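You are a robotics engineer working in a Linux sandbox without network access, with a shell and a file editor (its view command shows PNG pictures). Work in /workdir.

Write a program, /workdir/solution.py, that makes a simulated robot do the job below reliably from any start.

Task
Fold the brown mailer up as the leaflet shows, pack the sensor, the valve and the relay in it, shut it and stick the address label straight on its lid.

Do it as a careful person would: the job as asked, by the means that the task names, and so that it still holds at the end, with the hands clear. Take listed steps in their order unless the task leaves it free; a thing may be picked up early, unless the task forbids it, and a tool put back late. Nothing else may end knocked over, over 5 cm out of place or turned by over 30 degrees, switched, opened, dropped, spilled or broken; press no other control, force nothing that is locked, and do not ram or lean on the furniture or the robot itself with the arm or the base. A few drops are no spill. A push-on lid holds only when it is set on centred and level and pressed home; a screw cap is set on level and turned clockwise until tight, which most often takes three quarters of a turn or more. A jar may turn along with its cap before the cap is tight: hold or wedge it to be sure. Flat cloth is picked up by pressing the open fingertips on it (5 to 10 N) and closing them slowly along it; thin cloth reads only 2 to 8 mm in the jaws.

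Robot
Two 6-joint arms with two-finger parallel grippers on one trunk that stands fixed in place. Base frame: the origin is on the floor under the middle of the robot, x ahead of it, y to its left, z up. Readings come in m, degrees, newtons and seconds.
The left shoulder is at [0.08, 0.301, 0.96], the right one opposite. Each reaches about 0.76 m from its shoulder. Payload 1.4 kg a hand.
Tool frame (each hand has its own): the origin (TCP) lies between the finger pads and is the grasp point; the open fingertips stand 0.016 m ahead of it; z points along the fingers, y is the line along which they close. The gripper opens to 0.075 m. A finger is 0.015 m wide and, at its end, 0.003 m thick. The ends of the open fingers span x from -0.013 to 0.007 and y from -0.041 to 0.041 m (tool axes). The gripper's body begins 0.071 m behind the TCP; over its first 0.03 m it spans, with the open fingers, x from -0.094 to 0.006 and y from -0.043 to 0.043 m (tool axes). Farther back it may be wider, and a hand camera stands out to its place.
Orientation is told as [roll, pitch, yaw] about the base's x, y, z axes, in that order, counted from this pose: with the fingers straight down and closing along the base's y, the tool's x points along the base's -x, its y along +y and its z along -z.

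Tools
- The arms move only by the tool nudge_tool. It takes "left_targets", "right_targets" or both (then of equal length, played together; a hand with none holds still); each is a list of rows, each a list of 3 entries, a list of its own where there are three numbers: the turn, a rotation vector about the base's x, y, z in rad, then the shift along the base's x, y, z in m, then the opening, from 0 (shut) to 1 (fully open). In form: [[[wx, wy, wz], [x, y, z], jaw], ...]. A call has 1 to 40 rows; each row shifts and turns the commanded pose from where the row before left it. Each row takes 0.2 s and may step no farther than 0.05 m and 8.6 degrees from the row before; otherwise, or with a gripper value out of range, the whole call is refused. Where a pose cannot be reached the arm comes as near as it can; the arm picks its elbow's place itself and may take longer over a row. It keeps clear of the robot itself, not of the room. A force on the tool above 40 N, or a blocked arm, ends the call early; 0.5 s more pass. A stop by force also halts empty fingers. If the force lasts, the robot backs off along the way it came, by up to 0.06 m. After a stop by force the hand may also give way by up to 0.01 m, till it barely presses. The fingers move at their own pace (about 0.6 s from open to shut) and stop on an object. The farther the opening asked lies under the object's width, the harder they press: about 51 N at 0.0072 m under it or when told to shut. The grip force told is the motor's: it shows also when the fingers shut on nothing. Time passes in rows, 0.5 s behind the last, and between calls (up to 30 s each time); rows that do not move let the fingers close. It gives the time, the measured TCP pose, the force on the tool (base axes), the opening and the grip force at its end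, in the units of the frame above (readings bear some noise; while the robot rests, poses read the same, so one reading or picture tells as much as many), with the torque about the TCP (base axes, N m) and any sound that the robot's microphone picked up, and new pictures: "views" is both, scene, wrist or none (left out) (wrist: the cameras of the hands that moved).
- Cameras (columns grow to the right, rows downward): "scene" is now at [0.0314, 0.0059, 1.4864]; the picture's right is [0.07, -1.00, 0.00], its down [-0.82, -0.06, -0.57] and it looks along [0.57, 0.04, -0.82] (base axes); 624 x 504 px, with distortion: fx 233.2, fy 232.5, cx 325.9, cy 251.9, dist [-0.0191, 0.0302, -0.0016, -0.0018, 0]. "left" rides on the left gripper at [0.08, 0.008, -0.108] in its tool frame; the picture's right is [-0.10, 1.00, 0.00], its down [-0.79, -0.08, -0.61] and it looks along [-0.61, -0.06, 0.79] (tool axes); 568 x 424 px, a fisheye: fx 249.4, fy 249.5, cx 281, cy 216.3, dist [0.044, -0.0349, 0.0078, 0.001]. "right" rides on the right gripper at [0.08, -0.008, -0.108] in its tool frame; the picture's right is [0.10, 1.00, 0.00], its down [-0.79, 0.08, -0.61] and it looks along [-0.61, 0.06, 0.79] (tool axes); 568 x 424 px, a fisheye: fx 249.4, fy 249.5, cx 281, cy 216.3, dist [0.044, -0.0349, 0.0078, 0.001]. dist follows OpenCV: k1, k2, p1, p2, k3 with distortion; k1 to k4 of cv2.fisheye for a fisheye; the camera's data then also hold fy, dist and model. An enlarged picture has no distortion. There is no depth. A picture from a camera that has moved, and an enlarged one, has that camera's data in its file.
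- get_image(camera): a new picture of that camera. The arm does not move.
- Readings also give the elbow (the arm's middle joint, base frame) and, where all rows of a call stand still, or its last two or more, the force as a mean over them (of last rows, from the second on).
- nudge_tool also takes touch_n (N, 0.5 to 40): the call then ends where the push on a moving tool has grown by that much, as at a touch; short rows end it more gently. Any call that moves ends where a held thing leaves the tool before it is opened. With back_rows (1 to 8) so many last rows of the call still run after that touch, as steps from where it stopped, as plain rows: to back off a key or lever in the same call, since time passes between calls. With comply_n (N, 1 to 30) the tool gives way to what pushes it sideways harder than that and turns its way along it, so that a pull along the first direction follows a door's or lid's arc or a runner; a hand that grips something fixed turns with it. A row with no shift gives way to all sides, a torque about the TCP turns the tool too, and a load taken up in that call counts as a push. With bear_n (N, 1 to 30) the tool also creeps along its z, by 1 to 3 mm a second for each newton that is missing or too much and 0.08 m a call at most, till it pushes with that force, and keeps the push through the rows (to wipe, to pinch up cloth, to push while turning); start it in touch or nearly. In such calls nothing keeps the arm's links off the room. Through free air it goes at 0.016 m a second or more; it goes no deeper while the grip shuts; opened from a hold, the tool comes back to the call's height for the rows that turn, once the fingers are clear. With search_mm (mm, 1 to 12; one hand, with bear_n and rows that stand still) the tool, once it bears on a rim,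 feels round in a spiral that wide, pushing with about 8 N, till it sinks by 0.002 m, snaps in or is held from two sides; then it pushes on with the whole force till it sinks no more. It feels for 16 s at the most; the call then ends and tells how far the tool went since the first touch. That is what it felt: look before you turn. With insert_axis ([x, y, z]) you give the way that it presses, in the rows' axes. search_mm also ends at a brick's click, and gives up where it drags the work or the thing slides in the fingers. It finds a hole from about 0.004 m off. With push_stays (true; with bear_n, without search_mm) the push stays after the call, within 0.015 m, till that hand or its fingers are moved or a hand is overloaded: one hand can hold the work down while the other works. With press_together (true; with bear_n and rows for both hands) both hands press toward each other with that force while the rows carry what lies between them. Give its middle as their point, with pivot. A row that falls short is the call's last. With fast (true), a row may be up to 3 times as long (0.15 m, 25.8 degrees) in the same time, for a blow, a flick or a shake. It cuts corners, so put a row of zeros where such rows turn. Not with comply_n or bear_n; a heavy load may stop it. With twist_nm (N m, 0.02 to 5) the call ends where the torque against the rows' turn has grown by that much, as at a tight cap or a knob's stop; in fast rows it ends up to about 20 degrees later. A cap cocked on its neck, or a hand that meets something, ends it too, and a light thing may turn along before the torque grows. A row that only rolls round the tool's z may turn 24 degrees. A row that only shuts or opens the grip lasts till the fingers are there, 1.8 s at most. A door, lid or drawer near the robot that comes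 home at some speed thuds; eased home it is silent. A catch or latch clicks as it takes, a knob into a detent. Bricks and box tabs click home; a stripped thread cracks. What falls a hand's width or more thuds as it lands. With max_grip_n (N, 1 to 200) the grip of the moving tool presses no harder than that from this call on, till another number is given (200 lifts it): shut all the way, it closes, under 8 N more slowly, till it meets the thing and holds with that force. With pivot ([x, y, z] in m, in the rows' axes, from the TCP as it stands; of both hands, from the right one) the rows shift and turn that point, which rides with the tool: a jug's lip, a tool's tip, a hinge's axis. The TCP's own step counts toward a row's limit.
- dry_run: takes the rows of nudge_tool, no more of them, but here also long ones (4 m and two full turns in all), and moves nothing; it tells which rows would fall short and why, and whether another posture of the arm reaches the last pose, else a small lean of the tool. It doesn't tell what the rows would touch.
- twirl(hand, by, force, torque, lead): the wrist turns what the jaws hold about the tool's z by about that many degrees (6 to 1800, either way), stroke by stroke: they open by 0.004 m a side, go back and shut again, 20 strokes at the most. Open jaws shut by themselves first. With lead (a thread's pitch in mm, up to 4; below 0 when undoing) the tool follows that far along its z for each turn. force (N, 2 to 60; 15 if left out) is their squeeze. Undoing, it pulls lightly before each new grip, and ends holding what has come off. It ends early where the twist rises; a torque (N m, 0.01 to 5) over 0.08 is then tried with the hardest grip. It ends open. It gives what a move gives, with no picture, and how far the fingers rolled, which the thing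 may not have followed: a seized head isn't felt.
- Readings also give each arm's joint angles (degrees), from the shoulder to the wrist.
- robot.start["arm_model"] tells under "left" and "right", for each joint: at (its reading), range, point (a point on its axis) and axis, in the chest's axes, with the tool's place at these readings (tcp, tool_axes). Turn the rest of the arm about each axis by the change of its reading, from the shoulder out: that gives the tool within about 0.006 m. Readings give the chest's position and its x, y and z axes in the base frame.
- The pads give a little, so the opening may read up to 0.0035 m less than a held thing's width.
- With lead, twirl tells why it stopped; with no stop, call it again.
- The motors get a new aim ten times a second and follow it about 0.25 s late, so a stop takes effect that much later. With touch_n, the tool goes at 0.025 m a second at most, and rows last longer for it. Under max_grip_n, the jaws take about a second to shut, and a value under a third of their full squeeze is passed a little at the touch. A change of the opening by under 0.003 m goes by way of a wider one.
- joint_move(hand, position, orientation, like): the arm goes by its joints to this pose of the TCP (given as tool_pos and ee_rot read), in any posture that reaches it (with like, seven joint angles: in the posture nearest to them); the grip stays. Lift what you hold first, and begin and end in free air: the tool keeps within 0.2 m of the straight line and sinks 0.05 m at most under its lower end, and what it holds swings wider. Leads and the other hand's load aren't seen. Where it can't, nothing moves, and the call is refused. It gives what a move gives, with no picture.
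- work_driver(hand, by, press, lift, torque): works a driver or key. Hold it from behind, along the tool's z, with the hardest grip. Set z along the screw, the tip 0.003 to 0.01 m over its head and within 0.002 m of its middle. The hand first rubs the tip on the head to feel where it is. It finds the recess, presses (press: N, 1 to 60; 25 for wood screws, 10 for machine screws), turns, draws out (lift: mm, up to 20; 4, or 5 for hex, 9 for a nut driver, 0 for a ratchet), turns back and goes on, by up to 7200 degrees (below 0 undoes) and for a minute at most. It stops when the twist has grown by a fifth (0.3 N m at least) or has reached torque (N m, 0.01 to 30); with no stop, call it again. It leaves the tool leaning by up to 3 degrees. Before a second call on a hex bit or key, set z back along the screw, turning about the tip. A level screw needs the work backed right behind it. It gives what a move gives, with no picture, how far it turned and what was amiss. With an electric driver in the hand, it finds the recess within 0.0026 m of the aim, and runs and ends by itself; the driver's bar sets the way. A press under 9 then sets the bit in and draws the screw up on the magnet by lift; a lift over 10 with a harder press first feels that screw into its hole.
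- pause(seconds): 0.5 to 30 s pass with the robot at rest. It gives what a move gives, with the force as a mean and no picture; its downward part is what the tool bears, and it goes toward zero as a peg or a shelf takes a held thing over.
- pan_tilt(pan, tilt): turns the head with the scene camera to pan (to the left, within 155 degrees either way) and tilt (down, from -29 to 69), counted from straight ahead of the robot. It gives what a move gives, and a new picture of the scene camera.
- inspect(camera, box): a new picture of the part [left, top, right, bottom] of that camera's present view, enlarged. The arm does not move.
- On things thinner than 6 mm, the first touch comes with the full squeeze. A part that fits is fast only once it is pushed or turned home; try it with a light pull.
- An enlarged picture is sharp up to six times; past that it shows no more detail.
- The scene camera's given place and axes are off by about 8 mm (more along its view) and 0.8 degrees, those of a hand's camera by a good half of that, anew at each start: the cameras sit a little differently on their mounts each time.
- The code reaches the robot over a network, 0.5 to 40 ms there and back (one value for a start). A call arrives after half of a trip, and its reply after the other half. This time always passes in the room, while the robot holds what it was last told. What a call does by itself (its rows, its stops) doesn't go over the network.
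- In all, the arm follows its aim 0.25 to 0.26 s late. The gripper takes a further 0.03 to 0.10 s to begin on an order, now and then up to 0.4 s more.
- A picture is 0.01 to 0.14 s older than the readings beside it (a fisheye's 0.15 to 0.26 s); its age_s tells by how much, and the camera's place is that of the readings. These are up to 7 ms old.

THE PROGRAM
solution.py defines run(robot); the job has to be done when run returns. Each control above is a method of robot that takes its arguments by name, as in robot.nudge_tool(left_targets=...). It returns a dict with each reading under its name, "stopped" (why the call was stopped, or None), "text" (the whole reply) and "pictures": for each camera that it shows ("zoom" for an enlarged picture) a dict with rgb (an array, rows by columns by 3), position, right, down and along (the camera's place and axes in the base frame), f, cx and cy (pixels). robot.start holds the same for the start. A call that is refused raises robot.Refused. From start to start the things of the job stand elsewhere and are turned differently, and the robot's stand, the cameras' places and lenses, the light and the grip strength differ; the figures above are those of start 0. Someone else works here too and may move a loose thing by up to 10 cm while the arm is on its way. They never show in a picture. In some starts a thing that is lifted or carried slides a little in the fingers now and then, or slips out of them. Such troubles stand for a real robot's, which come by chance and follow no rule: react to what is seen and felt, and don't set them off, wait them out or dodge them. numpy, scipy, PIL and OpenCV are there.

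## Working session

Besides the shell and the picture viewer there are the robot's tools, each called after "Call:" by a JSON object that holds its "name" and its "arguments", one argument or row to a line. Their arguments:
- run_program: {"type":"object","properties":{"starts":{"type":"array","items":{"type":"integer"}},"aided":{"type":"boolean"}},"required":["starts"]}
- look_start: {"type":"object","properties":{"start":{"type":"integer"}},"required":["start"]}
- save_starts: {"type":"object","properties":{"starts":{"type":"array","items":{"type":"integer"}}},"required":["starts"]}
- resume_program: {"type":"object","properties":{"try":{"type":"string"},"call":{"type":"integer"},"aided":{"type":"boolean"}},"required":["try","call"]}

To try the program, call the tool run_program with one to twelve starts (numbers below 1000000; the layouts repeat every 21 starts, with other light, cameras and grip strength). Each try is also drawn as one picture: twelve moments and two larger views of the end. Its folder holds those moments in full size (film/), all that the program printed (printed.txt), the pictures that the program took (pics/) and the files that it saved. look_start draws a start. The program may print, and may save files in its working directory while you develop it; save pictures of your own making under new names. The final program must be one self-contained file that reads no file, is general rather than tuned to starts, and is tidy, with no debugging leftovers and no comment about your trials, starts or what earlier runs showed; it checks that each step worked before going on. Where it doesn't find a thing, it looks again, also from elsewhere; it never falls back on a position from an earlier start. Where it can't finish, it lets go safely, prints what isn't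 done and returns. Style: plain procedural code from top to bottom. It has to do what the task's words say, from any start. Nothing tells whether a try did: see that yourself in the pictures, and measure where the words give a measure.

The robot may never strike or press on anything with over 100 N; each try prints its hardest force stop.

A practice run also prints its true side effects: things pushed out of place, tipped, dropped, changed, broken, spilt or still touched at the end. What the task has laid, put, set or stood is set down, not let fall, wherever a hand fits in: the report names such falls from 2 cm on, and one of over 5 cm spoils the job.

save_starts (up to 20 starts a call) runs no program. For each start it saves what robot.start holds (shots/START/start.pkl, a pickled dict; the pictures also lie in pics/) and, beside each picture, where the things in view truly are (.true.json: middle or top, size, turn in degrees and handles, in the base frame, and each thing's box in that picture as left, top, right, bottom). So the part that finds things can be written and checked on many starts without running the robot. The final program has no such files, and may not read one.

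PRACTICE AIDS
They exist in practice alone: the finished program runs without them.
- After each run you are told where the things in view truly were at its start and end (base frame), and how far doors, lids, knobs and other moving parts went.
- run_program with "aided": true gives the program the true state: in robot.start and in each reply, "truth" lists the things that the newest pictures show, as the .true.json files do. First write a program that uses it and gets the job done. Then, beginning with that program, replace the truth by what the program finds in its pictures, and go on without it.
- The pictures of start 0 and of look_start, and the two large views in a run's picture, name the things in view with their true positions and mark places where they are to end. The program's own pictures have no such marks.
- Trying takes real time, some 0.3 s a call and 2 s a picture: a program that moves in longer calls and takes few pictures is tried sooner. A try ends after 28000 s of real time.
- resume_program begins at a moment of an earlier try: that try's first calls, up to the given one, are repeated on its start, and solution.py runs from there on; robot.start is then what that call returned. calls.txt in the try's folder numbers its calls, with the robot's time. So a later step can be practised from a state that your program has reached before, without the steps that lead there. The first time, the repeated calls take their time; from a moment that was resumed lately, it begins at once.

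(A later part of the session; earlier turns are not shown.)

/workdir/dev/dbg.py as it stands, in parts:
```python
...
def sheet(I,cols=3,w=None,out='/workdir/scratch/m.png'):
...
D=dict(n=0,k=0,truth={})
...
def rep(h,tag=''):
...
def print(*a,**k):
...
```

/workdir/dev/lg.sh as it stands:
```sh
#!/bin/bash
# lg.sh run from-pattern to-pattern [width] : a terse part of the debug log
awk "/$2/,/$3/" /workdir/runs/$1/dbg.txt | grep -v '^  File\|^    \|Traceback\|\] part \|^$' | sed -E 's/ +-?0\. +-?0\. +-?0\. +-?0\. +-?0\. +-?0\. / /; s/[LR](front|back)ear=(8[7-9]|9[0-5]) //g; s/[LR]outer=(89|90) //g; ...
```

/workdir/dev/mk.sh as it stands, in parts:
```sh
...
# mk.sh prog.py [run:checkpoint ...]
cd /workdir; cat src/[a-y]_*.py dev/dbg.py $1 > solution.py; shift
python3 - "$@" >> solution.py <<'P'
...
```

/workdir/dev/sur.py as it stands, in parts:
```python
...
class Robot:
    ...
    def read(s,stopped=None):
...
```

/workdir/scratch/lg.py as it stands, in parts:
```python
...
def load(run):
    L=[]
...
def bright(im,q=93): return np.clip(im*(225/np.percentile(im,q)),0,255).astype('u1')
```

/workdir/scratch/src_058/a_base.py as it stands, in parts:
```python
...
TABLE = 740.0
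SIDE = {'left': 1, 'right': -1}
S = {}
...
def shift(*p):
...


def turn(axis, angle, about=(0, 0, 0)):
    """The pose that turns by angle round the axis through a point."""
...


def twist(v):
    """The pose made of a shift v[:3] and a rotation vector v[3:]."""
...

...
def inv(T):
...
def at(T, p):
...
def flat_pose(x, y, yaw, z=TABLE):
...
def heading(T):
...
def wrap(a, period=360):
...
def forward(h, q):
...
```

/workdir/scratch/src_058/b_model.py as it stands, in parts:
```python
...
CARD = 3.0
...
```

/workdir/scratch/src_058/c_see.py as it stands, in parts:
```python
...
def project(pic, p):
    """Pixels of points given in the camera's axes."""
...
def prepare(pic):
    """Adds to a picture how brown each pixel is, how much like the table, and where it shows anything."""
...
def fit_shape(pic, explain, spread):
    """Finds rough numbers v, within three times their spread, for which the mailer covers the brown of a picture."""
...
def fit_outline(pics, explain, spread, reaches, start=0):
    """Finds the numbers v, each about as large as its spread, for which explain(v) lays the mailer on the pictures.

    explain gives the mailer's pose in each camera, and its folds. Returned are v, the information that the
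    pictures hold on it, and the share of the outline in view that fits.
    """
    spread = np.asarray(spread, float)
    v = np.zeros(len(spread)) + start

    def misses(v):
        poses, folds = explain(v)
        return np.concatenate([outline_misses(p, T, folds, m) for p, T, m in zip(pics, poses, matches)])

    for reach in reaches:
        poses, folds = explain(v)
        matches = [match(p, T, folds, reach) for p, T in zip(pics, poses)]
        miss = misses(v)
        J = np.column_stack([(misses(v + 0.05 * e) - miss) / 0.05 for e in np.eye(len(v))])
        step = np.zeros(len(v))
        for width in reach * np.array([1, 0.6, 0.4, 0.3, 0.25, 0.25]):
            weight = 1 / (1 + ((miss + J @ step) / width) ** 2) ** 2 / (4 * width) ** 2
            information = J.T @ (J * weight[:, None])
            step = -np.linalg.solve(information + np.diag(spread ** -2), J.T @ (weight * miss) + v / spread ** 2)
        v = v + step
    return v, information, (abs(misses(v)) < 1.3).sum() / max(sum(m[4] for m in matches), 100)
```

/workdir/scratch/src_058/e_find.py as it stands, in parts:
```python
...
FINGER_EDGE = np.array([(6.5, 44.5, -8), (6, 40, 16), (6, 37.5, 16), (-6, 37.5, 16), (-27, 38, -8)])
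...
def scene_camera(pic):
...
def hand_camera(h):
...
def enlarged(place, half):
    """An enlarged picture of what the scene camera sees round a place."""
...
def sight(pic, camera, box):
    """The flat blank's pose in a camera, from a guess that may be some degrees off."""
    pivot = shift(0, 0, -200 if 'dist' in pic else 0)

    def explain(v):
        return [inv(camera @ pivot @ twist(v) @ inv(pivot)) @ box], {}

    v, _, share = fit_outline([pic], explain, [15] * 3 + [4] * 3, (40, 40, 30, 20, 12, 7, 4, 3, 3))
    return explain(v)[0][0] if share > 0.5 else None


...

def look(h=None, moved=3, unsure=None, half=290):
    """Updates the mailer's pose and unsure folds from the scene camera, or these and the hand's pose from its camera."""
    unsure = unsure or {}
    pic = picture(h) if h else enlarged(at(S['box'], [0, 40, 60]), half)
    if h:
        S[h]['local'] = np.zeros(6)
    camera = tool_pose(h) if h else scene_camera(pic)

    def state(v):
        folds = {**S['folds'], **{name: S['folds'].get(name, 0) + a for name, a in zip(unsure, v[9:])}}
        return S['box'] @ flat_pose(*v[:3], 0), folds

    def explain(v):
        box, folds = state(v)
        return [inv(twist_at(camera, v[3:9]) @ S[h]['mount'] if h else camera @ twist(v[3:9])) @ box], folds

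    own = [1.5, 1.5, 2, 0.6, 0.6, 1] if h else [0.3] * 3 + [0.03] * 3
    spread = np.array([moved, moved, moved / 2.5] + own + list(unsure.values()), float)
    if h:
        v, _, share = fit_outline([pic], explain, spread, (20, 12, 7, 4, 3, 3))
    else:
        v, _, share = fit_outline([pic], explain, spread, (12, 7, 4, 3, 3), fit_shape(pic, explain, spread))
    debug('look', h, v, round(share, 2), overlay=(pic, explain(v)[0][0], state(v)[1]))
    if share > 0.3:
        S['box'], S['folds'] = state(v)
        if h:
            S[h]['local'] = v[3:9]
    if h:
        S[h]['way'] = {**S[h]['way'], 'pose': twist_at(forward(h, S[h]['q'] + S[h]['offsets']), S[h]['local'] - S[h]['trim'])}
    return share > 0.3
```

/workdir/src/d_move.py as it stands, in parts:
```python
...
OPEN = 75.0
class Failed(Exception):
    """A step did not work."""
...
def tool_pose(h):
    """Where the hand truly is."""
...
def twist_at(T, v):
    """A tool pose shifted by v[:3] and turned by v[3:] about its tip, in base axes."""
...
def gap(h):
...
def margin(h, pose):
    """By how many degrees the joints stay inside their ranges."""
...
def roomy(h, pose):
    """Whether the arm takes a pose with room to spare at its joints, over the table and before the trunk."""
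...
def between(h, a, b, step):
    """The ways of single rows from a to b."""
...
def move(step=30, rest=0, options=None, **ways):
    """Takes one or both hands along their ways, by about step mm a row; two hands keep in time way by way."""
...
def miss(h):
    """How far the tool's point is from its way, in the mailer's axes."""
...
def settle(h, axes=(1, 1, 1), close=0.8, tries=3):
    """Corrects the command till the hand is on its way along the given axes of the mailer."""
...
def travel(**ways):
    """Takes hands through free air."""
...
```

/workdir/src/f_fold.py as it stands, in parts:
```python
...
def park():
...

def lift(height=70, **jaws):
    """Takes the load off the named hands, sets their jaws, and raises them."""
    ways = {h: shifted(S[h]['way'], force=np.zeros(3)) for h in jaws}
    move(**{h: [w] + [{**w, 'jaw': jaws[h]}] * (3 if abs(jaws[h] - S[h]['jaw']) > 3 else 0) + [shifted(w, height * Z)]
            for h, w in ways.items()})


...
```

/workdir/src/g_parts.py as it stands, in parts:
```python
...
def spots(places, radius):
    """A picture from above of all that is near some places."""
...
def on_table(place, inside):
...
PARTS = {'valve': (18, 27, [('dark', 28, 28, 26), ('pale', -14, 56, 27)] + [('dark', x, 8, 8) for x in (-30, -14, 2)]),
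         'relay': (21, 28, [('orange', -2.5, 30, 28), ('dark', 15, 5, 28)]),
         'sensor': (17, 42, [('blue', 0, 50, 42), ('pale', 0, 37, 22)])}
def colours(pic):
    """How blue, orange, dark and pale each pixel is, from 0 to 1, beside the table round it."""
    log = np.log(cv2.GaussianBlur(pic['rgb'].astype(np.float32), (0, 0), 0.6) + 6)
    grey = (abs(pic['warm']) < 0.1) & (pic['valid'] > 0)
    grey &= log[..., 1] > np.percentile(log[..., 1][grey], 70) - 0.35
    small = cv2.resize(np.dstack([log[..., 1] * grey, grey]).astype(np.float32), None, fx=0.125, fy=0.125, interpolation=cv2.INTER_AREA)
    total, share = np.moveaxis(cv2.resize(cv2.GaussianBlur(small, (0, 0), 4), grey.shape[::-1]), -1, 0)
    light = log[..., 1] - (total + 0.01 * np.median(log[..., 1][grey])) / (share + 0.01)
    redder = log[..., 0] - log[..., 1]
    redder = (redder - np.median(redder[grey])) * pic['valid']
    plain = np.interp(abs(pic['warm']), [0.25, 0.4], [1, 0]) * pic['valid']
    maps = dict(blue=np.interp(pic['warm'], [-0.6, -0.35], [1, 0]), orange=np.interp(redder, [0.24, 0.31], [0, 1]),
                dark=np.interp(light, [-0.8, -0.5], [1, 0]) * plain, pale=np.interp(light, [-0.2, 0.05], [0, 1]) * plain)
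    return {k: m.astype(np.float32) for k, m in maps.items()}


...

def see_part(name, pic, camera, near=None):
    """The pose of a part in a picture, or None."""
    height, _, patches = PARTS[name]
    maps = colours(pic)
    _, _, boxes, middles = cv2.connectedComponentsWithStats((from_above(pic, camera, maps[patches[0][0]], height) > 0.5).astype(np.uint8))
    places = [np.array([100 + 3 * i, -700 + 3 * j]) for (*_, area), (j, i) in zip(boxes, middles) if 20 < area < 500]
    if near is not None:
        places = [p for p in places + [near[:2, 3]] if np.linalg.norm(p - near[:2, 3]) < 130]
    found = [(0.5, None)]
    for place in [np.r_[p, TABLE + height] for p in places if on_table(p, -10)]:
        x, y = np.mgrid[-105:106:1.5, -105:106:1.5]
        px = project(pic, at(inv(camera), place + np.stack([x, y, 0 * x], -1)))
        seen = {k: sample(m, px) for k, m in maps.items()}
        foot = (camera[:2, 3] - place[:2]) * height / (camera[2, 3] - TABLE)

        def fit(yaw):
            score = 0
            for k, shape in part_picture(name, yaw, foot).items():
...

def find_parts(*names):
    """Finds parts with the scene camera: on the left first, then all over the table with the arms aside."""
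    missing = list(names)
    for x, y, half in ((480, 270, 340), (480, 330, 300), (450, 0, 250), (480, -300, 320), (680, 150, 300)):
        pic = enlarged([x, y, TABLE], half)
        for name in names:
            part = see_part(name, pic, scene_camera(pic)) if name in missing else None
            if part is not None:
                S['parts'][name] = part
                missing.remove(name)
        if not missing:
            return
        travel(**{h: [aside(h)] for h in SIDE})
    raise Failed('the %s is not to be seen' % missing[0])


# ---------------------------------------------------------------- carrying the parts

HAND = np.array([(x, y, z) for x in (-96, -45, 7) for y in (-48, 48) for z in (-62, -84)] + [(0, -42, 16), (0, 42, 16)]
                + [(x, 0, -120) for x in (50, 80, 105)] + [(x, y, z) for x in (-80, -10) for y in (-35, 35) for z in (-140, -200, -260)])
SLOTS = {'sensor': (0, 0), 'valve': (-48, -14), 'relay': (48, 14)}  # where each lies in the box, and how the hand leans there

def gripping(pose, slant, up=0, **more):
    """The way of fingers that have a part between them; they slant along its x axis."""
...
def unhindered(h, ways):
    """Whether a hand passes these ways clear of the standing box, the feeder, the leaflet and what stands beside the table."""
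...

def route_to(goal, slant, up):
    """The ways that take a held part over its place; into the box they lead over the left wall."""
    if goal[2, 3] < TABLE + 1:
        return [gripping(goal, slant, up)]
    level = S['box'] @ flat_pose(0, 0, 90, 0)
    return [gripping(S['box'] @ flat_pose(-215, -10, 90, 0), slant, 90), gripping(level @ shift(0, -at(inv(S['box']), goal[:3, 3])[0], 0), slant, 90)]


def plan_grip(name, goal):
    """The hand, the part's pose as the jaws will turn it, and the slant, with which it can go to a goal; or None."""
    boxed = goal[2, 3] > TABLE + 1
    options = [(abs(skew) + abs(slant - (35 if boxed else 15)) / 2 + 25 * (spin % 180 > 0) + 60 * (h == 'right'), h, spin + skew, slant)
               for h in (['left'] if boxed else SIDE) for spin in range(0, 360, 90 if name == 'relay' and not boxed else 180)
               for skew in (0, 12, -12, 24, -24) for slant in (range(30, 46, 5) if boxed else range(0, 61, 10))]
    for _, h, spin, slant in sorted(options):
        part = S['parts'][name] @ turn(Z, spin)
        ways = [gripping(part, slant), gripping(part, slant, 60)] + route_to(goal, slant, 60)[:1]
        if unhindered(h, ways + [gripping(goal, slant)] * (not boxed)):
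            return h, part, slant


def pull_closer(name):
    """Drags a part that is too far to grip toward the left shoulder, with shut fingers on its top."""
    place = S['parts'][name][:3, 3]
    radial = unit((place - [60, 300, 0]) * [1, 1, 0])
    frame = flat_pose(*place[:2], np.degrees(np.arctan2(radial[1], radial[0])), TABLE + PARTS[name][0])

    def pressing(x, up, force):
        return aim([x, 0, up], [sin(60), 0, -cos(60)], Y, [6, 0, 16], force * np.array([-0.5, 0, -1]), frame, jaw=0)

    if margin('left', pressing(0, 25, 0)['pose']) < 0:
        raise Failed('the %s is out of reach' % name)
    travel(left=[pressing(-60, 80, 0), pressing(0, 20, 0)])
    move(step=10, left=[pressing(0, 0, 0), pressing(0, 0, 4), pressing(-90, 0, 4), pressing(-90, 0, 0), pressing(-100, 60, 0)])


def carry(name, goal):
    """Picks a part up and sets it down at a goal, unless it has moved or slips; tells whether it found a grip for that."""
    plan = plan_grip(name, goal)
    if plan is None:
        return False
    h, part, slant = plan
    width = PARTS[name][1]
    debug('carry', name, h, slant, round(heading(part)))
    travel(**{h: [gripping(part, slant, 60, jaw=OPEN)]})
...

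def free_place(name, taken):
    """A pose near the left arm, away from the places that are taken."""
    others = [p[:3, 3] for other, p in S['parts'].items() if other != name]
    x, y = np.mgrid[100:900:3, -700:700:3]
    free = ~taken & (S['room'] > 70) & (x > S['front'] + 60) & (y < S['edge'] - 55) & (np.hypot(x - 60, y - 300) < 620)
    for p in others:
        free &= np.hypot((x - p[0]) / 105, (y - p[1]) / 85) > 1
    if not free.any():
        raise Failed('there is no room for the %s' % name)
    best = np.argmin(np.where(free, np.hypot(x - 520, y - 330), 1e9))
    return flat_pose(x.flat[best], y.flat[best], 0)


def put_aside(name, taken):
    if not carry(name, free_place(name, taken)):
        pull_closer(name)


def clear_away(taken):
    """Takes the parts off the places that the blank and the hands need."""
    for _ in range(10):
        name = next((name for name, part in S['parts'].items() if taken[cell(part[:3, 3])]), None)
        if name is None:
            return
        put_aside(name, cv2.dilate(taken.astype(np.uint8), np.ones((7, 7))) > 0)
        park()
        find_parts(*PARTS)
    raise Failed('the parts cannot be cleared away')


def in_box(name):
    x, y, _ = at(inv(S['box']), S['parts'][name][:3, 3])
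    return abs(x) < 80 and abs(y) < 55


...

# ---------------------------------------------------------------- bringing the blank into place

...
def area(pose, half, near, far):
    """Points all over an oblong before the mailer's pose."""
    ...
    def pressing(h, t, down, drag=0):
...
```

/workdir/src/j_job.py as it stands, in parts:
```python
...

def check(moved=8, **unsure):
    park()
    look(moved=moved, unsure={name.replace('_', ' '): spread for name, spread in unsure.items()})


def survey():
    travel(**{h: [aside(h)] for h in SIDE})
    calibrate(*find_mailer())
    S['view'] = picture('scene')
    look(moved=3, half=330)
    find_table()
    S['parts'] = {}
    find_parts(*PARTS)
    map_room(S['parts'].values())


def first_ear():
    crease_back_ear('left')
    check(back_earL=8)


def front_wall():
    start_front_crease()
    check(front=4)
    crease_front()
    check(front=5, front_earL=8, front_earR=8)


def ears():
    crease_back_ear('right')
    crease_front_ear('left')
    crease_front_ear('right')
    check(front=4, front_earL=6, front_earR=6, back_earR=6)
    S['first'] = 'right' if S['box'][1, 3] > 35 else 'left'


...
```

```bash
cd /workdir; dev/lg.sh 060_start8 '\] down' XXX | grep -v 'look\|\] up\|level'
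```

```text
[209] down [-4.3 -6.2 -2.5] 30.200000000000003 | Linner=58 Lwalltop=98 box[-3. -0. 1.] y0 t0
[210] down | Linner=58 Lwalltop=98 box[-3. -0. 1.] y0 t0
[212] squeezed l at [-85.1 -30.2 77.5] miss [1.2 0. 6.4] rot [-1.1 -2.7 0.1] F [-0.1 -1.5 5.5] gap 8.5 grip 58
[212] | Linner=109 Lwalltop=71 box[1. 4. 1.] y-1 t0
 ! 214 ['heard: click, click']
[214] pressed l at [-91.6 -32.4 57.9] miss [-0.5 -2.3 -1.3] rot [ 0.6 -0.2 -0.7] F [ 0.3 -3.4 24.6] gap 9.8 grip 5
[214] | Linner=92 Lwalltop=88 box[1. 5. 1.] y-1 t0
CHECKPOINT first_side call 219 t 412.1
[228] down | Rinner=5 Rwalltop=6 front=91 Linner=91 Lwalltop=88 Router=12 box[-1. -5. 2.] y-1 t0
[237] down [ 4.9 -6.1 -2.8] 30.900000000000002 | Rinner=67 Rwalltop=91 front=91 Linner=91 Lwalltop=88 box[-1. -4. 1.] y-1 t0
[238] down | Rinner=67 Rwalltop=91 front=91 Linner=91 Lwalltop=88 box[-1. -4. 1.] y-1 t0
[240] squeezed r at [ 86.4 -29.6 77.6] miss [0. 0.5 6.4] rot [-0.9 2.8 -0.8] F [2.1 0.1 4.8] gap 9.1 grip 44
[240] | Rinner=111 Rwalltop=69 front=91 Linner=91 Lwalltop=88 box[-4. 0. 2.] y1 t1
 ! 242 ['heard: click, click']
[242] pressed r at [ 93. -32.2 60.1] miss [ 1.9 -2.1 0.9] rot [ 0.8 -0.6 0. ] F [ 0.7 -2.7 24.7] gap 9.2 grip 7
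[242] | Rinner=93 Rwalltop=88 front=91 Linner=91 Lwalltop=88 box[-3. 0. 1.] y1 t0
CHECKPOINT second_side call 247 t 466.4
```

```bash
cd /workdir; python3 - <<'E'
s=open('src/e_find.py').read()
old=s[s.index("def look(h=None"):]
new='''def look(h=None, moved=3, unsure=None, half=290):
    """Updates the mailer's pose and unsure folds from the scene camera, or these and the hand's pose from its camera.

    Tells whether the picture fits.
    """
    unsure = unsure or {}
    pic = picture(h) if h else enlarged(at(S['box'], [0, 40, 60]), half)
    if h:
        S[h]['local'] = np.zeros(6)
    camera = tool_pose(h) if h else scene_camera(pic)

    def state(v):
        folds = {**S['folds'], **{name: S['folds'].get(name, 0) + a for name, a in zip(unsure, v[9:])}}
        return S['box'] @ flat_pose(*v[:3], 0), folds

    def explain(v):
        box, folds = state(v)
        return [inv(twist_at(camera, v[3:9]) @ S[h]['mount'] if h else camera @ twist(v[3:9])) @ box], folds

    own = [1.5, 1.5, 2, 0.6, 0.6, 1] if h else [0.3] * 3 + [0.03] * 3
    share, v = 0, None
    for far in (moved,) if h else (moved, 20, 50):
        spread = np.array([far, far, min(far / 2.5, 12)] + own + list(unsure.values()), float)
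        fit = (fit_outline([pic], explain, spread, (20, 12, 7, 4, 3, 3)) if h else
               fit_outline([pic], explain, spread, (12, 7, 4, 3, 3), fit_shape(pic, explain, spread)))
        if v is None or fit[1] > share + 0.1:
            v, share = fit
        if share > 0.6:
            break
    debug('look', h or '', v[:3], v[3:9] if h else dict(zip(unsure, [round(state(v)[1][k]) for k in unsure])), round(share, 2), overlay=(pic, explain(v)[0][0], state(v)[1]))
    if share > 0.4:
        S['box'], S['folds'] = state(v)
        if h:
            S[h]['local'] = v[3:9]
    if h:
        S[h]['way'] = {**S[h]['way'], 'pose': twist_at(forward(h, S[h]['q'] + S[h]['offsets']), S[h]['local'] - S[h]['trim'])}
    return share > 0.55


'''
s=s.replace(old,new).replace("v, _, share = fit_outline([pic], explain, [15]","v, share = fit_outline([pic], explain, [15]")
open('src/e_find.py','w').write(s)
s=open('src/c_see.py').read()
s=s.replace("""Returned are v, the information that the
    pictures hold on it, and the share of the outline in view that fits.""","""Returned are v and the share of the
    outline in view that fits.""").replace("return v, information, (abs","return v, (abs")
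open('src/c_see.py','w').write(s)

s=open('src/g_parts.py').read()
s=s.replace('''def see_part(name, pic, camera, near=None):
    """The pose of a part in a picture, or None."""''','''def without_fingers(h):
    """A picture of a hand's camera, in which the open fingers do not count."""
    pic = picture(h)
    finger = np.vstack([FINGER_EDGE, [(7, 52, -24), (7, 67, -46), (7, 67, -62), (7, 40, -62), (-96, 40, -62), (-72, 67, -46)]])
    for points in (finger, finger * [1, -1, 1], [(x, y, z) for x in (-96, 7) for y in (-50, 0, 50) for z in (-62, -110)]):
        hull = cv2.convexHull(project(pic, at(inv(S[h]['mount']), points)).astype(np.int32))
        cv2.fillConvexPoly(pic['valid'], hull, 0)
    pic['valid'] = cv2.erode(pic['valid'], np.ones((9, 9), np.uint8))
    return pic


def see_part(name, pic, camera, least, near=None):
    """The pose of a part in a picture, where it fits at least so well; or None."""''')
s=s.replace("    found = [(0.5, None)]\n","    found = [(least, None)]\n").replace("if on_table(p, -10)]","if on_table(p, 20)]")
s=s.replace("maps = dict(blue=np.interp(pic['warm'], [-0.6, -0.35], [1, 0]), orange","maps = dict(blue=np.interp(pic['warm'], [-0.6, -0.35], [1, 0]) * pic['valid'],\n                orange")
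old=s[s.index("def find_parts"):s.index("# ---------------------------------------------------------------- carrying")]
new='''def find_parts(*names):
    """Finds parts with the scene camera: on the left first, then all over the table with the arms aside."""
    missing = list(names)
    for least in (0.55, 0.42):
        for x, y, half in ((480, 270, 340), (480, 330, 300), (450, 0, 250), (480, -300, 320), (680, 150, 300)):
            pic = enlarged([x, y, TABLE], half)
            for name in list(missing):
                part = see_part(name, pic, scene_camera(pic), least)
                if part is not None:
                    S['parts'][name] = part
                    missing.remove(name)
            if not missing:
                return
            travel(**{h: [aside(h)] for h in SIDE})
    raise Failed('the %s is not to be seen' % missing[0])


'''
s=s.replace(old,new)
s=s.replace("SLOTS = {'sensor': (0, 0), 'valve': (-48, -14), 'relay': (48, 14)}","SLOTS = {'valve': (-49, 19), 'relay': (49, -19), 'sensor': (0, 0)}")
s=s.replace("""    if margin('left', pressing(0, 25, 0)['pose']) < 0:
        raise""","""    if margin('left', pressing(0, 25, 0)['pose']) < 0 or not unhindered('left', [pressing(-60, 80, 0), pressing(-30, 0, 0)]):
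        raise""")
old=s[s.index("def carry(name, goal)"):s.index("def free_place")]
new='''def come_over(name, goal):
    """Brings a hand over a part and follows the part if it has moved; returns the grip, or None where there is none."""
    for _ in range(3):
        plan = plan_grip(name, goal)
        if plan is None:
            return None
        h, part, slant = plan
        debug('carry', name, h, slant, round(heading(part)))
        travel(**{h: [gripping(part, slant, 60, jaw=OPEN)]})
        seen = see_part(name, without_fingers(h), hand_camera(h), 0.35, part)
        debug('seen', None if seen is None else ((inv(S['parts'][name]) @ seen)[:2, 3], round(wrap(heading(seen) - heading(S['parts'][name]), 180))))
        if seen is not None and np.linalg.norm((seen - part)[:2, 3]) < 15 and abs(wrap(heading(seen) - heading(S['parts'][name]), 180)) < 15:
            return h, shift(*(seen - part)[:2, 3], 0) @ part, slant
        park()
        find_parts(name)
    plan = plan_grip(name, goal)
    if plan is not None:
        travel(**{plan[0]: [gripping(*plan[1:], 60, jaw=OPEN)]})
    return plan


def lower(h, goal, slant):
    """Lowers a held part onto its place, and tries a little to each side where it lands on something."""
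    for aside in (0, 7, -7):
        place = goal @ shift(0, aside, 0)
        move(step=12, **{h: [gripping(place, slant, 30)]})
        settle(h, close=3, tries=2)
        move(step=6, **{h: [gripping(place, slant), gripping(place, slant, force=-Z)]})
        rep(h, 'down')
        if miss(h)[2] < 8:
            break
    move(rest=2, **{h: [gripping(place, slant, jaw=gap(h) + 8)]})
    move(step=12, **{h: [gripping(place, slant, 25)]})


def carry(name, goal):
    """Picks a part up and sets it down at a goal; tells whether it got there."""
    plan = come_over(name, goal)
    if plan is None:
        return False
    h, part, slant = plan
    width = PARTS[name][1]
    move(step=12, **{h: [gripping(part, slant, 30, jaw=width + 30), gripping(part, slant)]})
    move(rest=3, **{h: [gripping(part, slant, jaw=0)]})
    rep(h, 'grip')
    move(step=15, **{h: [gripping(part, slant, 60)]})
    route = route_to(goal, slant)
    for passed, w in enumerate(route + [None]):
        if gap(h) < 10:
            travel(**{h: [S[h]['way']] + route[:passed][::-1]})
            return False
        if w:
            travel(**{h: [w]})
    lower(h, goal, slant)
    move(step=15, **{h: route[-1:]})
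    travel(**{h: route[::-1]})
    return True


'''
s=s.replace(old,new)
s=s.replace("def route_to(goal, slant, up):","def route_to(goal, slant):").replace("return [gripping(goal, slant, up)]","return [gripping(goal, slant, 60)]").replace("route_to(goal, slant, 60)[:1]","route_to(goal, slant)[:1]")
old=s[s.index("def put_aside"):s.index("def clear_away")]
new='''def put_aside(name, taken):
    """Sets a part down near the left arm, or drags it closer where there is no grip for that."""
    goal = free_place(name, taken)
    if plan_grip(name, goal) is None:
        pull_closer(name)
    else:
        carry(name, goal)


'''
s=s.replace(old,new)
old=s[s.index("def in_box"):s.index("# ---------------------------------------------------------------- bringing")]
new='''def in_box(part):
    x, y, _ = at(inv(S['box']), part[:3, 3])
    return abs(x) < 85 and abs(y) < 58


def pack(name):
    """Lays a part in its place in the box."""
    x, lean = SLOTS[name]
    for _ in range(6):
        find_parts(name)
        if in_box(S['parts'][name]):
            return
        goal = S['box'] @ flat_pose(x, 2, 90, CARD + abs(lean) / 5) @ turn(X, lean, 11.5 * Z)
        if plan_grip(name, goal) is None:
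            put_aside(name, spots(area(S['box'], 170, -130, 400), 60))
            done = False
        else:
            done = carry(name, goal)
        check(5, lid=4)
        pic = enlarged(at(S['box'], [0, 0, 20]), 200)
        part = see_part(name, pic, scene_camera(pic), 0.3, goal)
        debug('packed', name, done, None if part is None else (at(inv(S['box']), part[:3, 3])[:2], round(heading(inv(S['box']) @ part))), parts_truth())
        if done and part is not None and in_box(part):
            S['parts'][name] = part
            return
    raise Failed('the %s cannot be packed' % name)


'''
s=s.replace(old,new)
open('src/g_parts.py','w').write(s)

s=open('src/j_job.py').read()
old=s[s.index("def check("):s.index("def survey")]
s=s.replace(old,"").replace("    pack()\n","    for name in SLOTS:\n        pack(name)\n")
s=s.replace("check(back_earL=8)","check(back_earL=25)").replace("check(front=4, front_earL=6, front_earR=6, back_earR=6)","check(front=4, front_earL=20, front_earR=20, back_earR=25)").replace("check(front=5, front_earL=8, front_earR=8)","check(front=8, front_earL=15, front_earR=15)")
open('src/j_job.py','w').write(s)
s=open('src/f_fold.py').read()
s=s.replace("def lift(",'''def check(moved=8, **unsure):
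    """Parks the hands and looks at the mailer; the keywords tell by how much its folds may differ from what was meant."""
    park()
    return look(moved=moved, unsure={name.replace('_', ' '): spread for name, spread in unsure.items()})


def lift(''',1)
open('src/f_fold.py','w').write(s)
open('dev/dbg.py','a').write('''def parts_truth():
    T=D['truth']; b=T.get('brown mailer')
    if not b: return ''
    B=flat_pose(b['centre'][0]*1000,b['centre'][1]*1000,b['yaw'])
    return [(k[0],at(inv(B),np.array(T[k]['centre'])*1000).round().tolist(),round(wrap(T[k]['yaw']-b['yaw'])),round(T[k]['tilt'])) for k in PARTS if k in T and np.linalg.norm(np.subtract(T[k]['centre'],b['centre']))<0.15]
''')
E
cat > scratch/t.py <<'E'
exec(open('/workdir/scratch/lg.py').read())
sys.path.insert(0,'/workdir/dev'); import sur
state('058_start9','second_side'); S['box']=flat_pose(418,0,-90)
F=np.array(sum(sur.FSEC,[]),float).reshape(5,4,3); P=np.vstack([np.linspace(F[i],F[i+1],12).reshape(-1,3) for i in range(4)])
for name,(x,lean) in SLOTS.items():
  for slant in (30,35,45):
    goal=S['box'] @ flat_pose(x, 2, 90, CARD + abs(lean) / 5) @ turn(X, lean, 11.5 * Z); out=[]
    path=[gripping(goal,slant),gripping(goal,slant,25)]; path+=between('left',path[-1],route_to(goal,slant)[-1],10)
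    for w in path:
        j=(PARTS[name][1]+8)/2; Q=np.vstack([(P+[0,j,0])*[1,s,1] for s in(1,-1)]+[[(a,b,-66) for a in np.linspace(-96,7,20) for b in(-45,45)]]); p=at(inv(S['box'])@w['pose'],Q); k=p[:,2]<68
        out.append((round(abs(p[k,0]).max()),round(p[k,1].min())) if k.any() else 0)
    print(name,slant,out[:6],round(margin('left',path[0]['pose'])),roomy('left',path[0]['pose']),'low',at(inv(S['box'])@path[0]['pose'],Q)[:,2].min().round(1))
debug=lambda *a,**k:print(*a,end='; ')
I=[]
for n,k,name in((9,4,'valve'),(10,4,'valve')):
    state('058_start%d'%n,'survey'); L=load('058_start%d'%n); i=[i for i,(c,r) in enumerate(L) if 'left' in r['pictures']][k]; p=dict(L[i][1]['pictures']['left']); p['rgb']=cv2.imdecode(p['rgb'],1); S['reply']=L[i-1][1]
    picture=lambda h:prepare(p); q=without_fingers('left'); see_part(name,q,hand_camera('left'),0.35,S['parts'][name]); print(); I.append((bright(q['rgb'])*(0.4+0.6*q['valid'][...,None])).astype('u1'))
sheet(I,2,400)
E
python3 scratch/t.py
```

```text
valve 30 [(76, -41), (63, -31), (65, -22), (66, -15), (68, -9), (32, -3)] 54 True low 2.4
valve 35 [(79, -46), (63, -36), (65, -27), (66, -17), (68, -9), (32, -2)] 52 True low 2.3
valve 45 [(82, -55), (65, -51), (65, -39), (66, -25), (68, -12), (32, -2)] 46 True low 2.4
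relay 30 [(77, -41), (63, -31), (65, -22), (67, -15), (68, -9), (31, -3)] 72 True low 2.2
relay 35 [(79, -46), (63, -36), (65, -27), (67, -18), (68, -9), (31, -2)] 68 True low 2.2
relay 45 [(83, -55), (66, -51), (66, -39), (67, -25), (68, -13), (31, -2)] 61 True low 2.3
sensor 30 [(54, -37), (43, -22), (37, -17), (32, -12), (30, -7), (28, -1)] 69 True low 4.6
sensor 35 [(54, -44), (44, -26), (38, -20), (33, -14), (30, -7), (28, -1)] 65 True low 4.5
sensor 45 [(54, -55), (49, -35), (41, -27), (35, -19), (30, -8), (28, 1)] 57 True low 4.6
part valve 0.48 512 180 177; part valve 0.49 512 180 177; 
part valve 0.58 407 332 18; part valve 0.58 407 333 18; 
```

View /workdir/scratch/m.png

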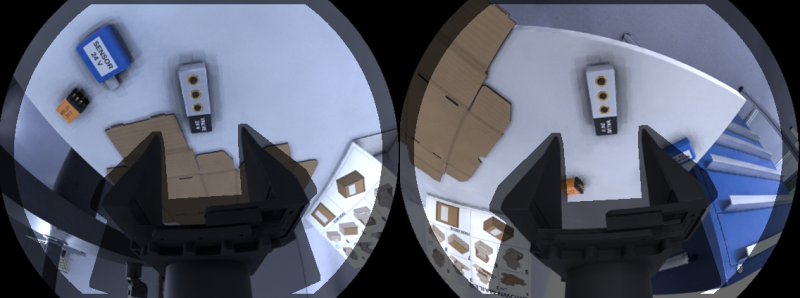

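```bash
cd /workdir; ls; wc -l src/*.py; cat dev/mk.sh; cat dev/e32.py; cat dev/lg.sh
```

```text
__pycache__
dev
pics
runs
scratch
shots
solution.py
src
start0
  114 src/a_base.py
   97 src/b_model.py
  182 src/c_see.py
  205 src/d_move.py
  186 src/e_find.py
  327 src/f_fold.py
  447 src/g_parts.py
  164 src/h_lid.py
  151 src/i_label.py
   91 src/j_job.py
 1964 total
#!/bin/bash
# mk.sh prog.py [run:checkpoint ...]
cd /workdir; cat src/[a-y]_*.py dev/dbg.py $1 > solution.py; shift
python3 - "$@" >> solution.py <<'P'
import sys,pickle,zlib,base64
out={}
for a in sys.argv[1:]:
    run,ck=a.split(':'); t=open(f'runs/{run}/ck_{ck}.txt').read(); n=int(open(f'runs/{run}/ck_{ck}.n').read())
    out[pickle.loads(zlib.decompress(base64.b64decode(t)))['reply']['time']]=(t,n); print(run,'call',n,file=sys.stderr)
print('STATE=',out or None)
P
python3 -m py_compile solution.py
def run(robot):
    D['file']=True
    if STATE: restore(robot)
    else: begin(robot); S['step']=0
    try:
        while S['step']<len(STEPS):
            f=STEPS[S['step']]; f(); S['step']+=1; checkpoint(f.__name__)
            if f.__name__==globals().get('UNTIL'): break
    except Exception as e:
        print(traceback.format_exc()); _print('FAILED in',f.__name__,repr(e)[:200],'call',D['n'])
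#!/bin/bash
# lg.sh run from-pattern to-pattern [width] : a terse part of the debug log
awk "/$2/,/$3/" /workdir/runs/$1/dbg.txt | grep -v '^  File\|^    \|Traceback\|\] part \|^$' | sed -E 's/ +-?0\. +-?0\. +-?0\. +-?0\. +-?0\. +-?0\. / /; s/[LR](front|back)ear=(8[7-9]|9[0-5]) //g; s/[LR]outer=(89|90) //g; s/the commanded pose is now the measured one//; s/ +/ /g' | cut -c1-${4:-170}
```

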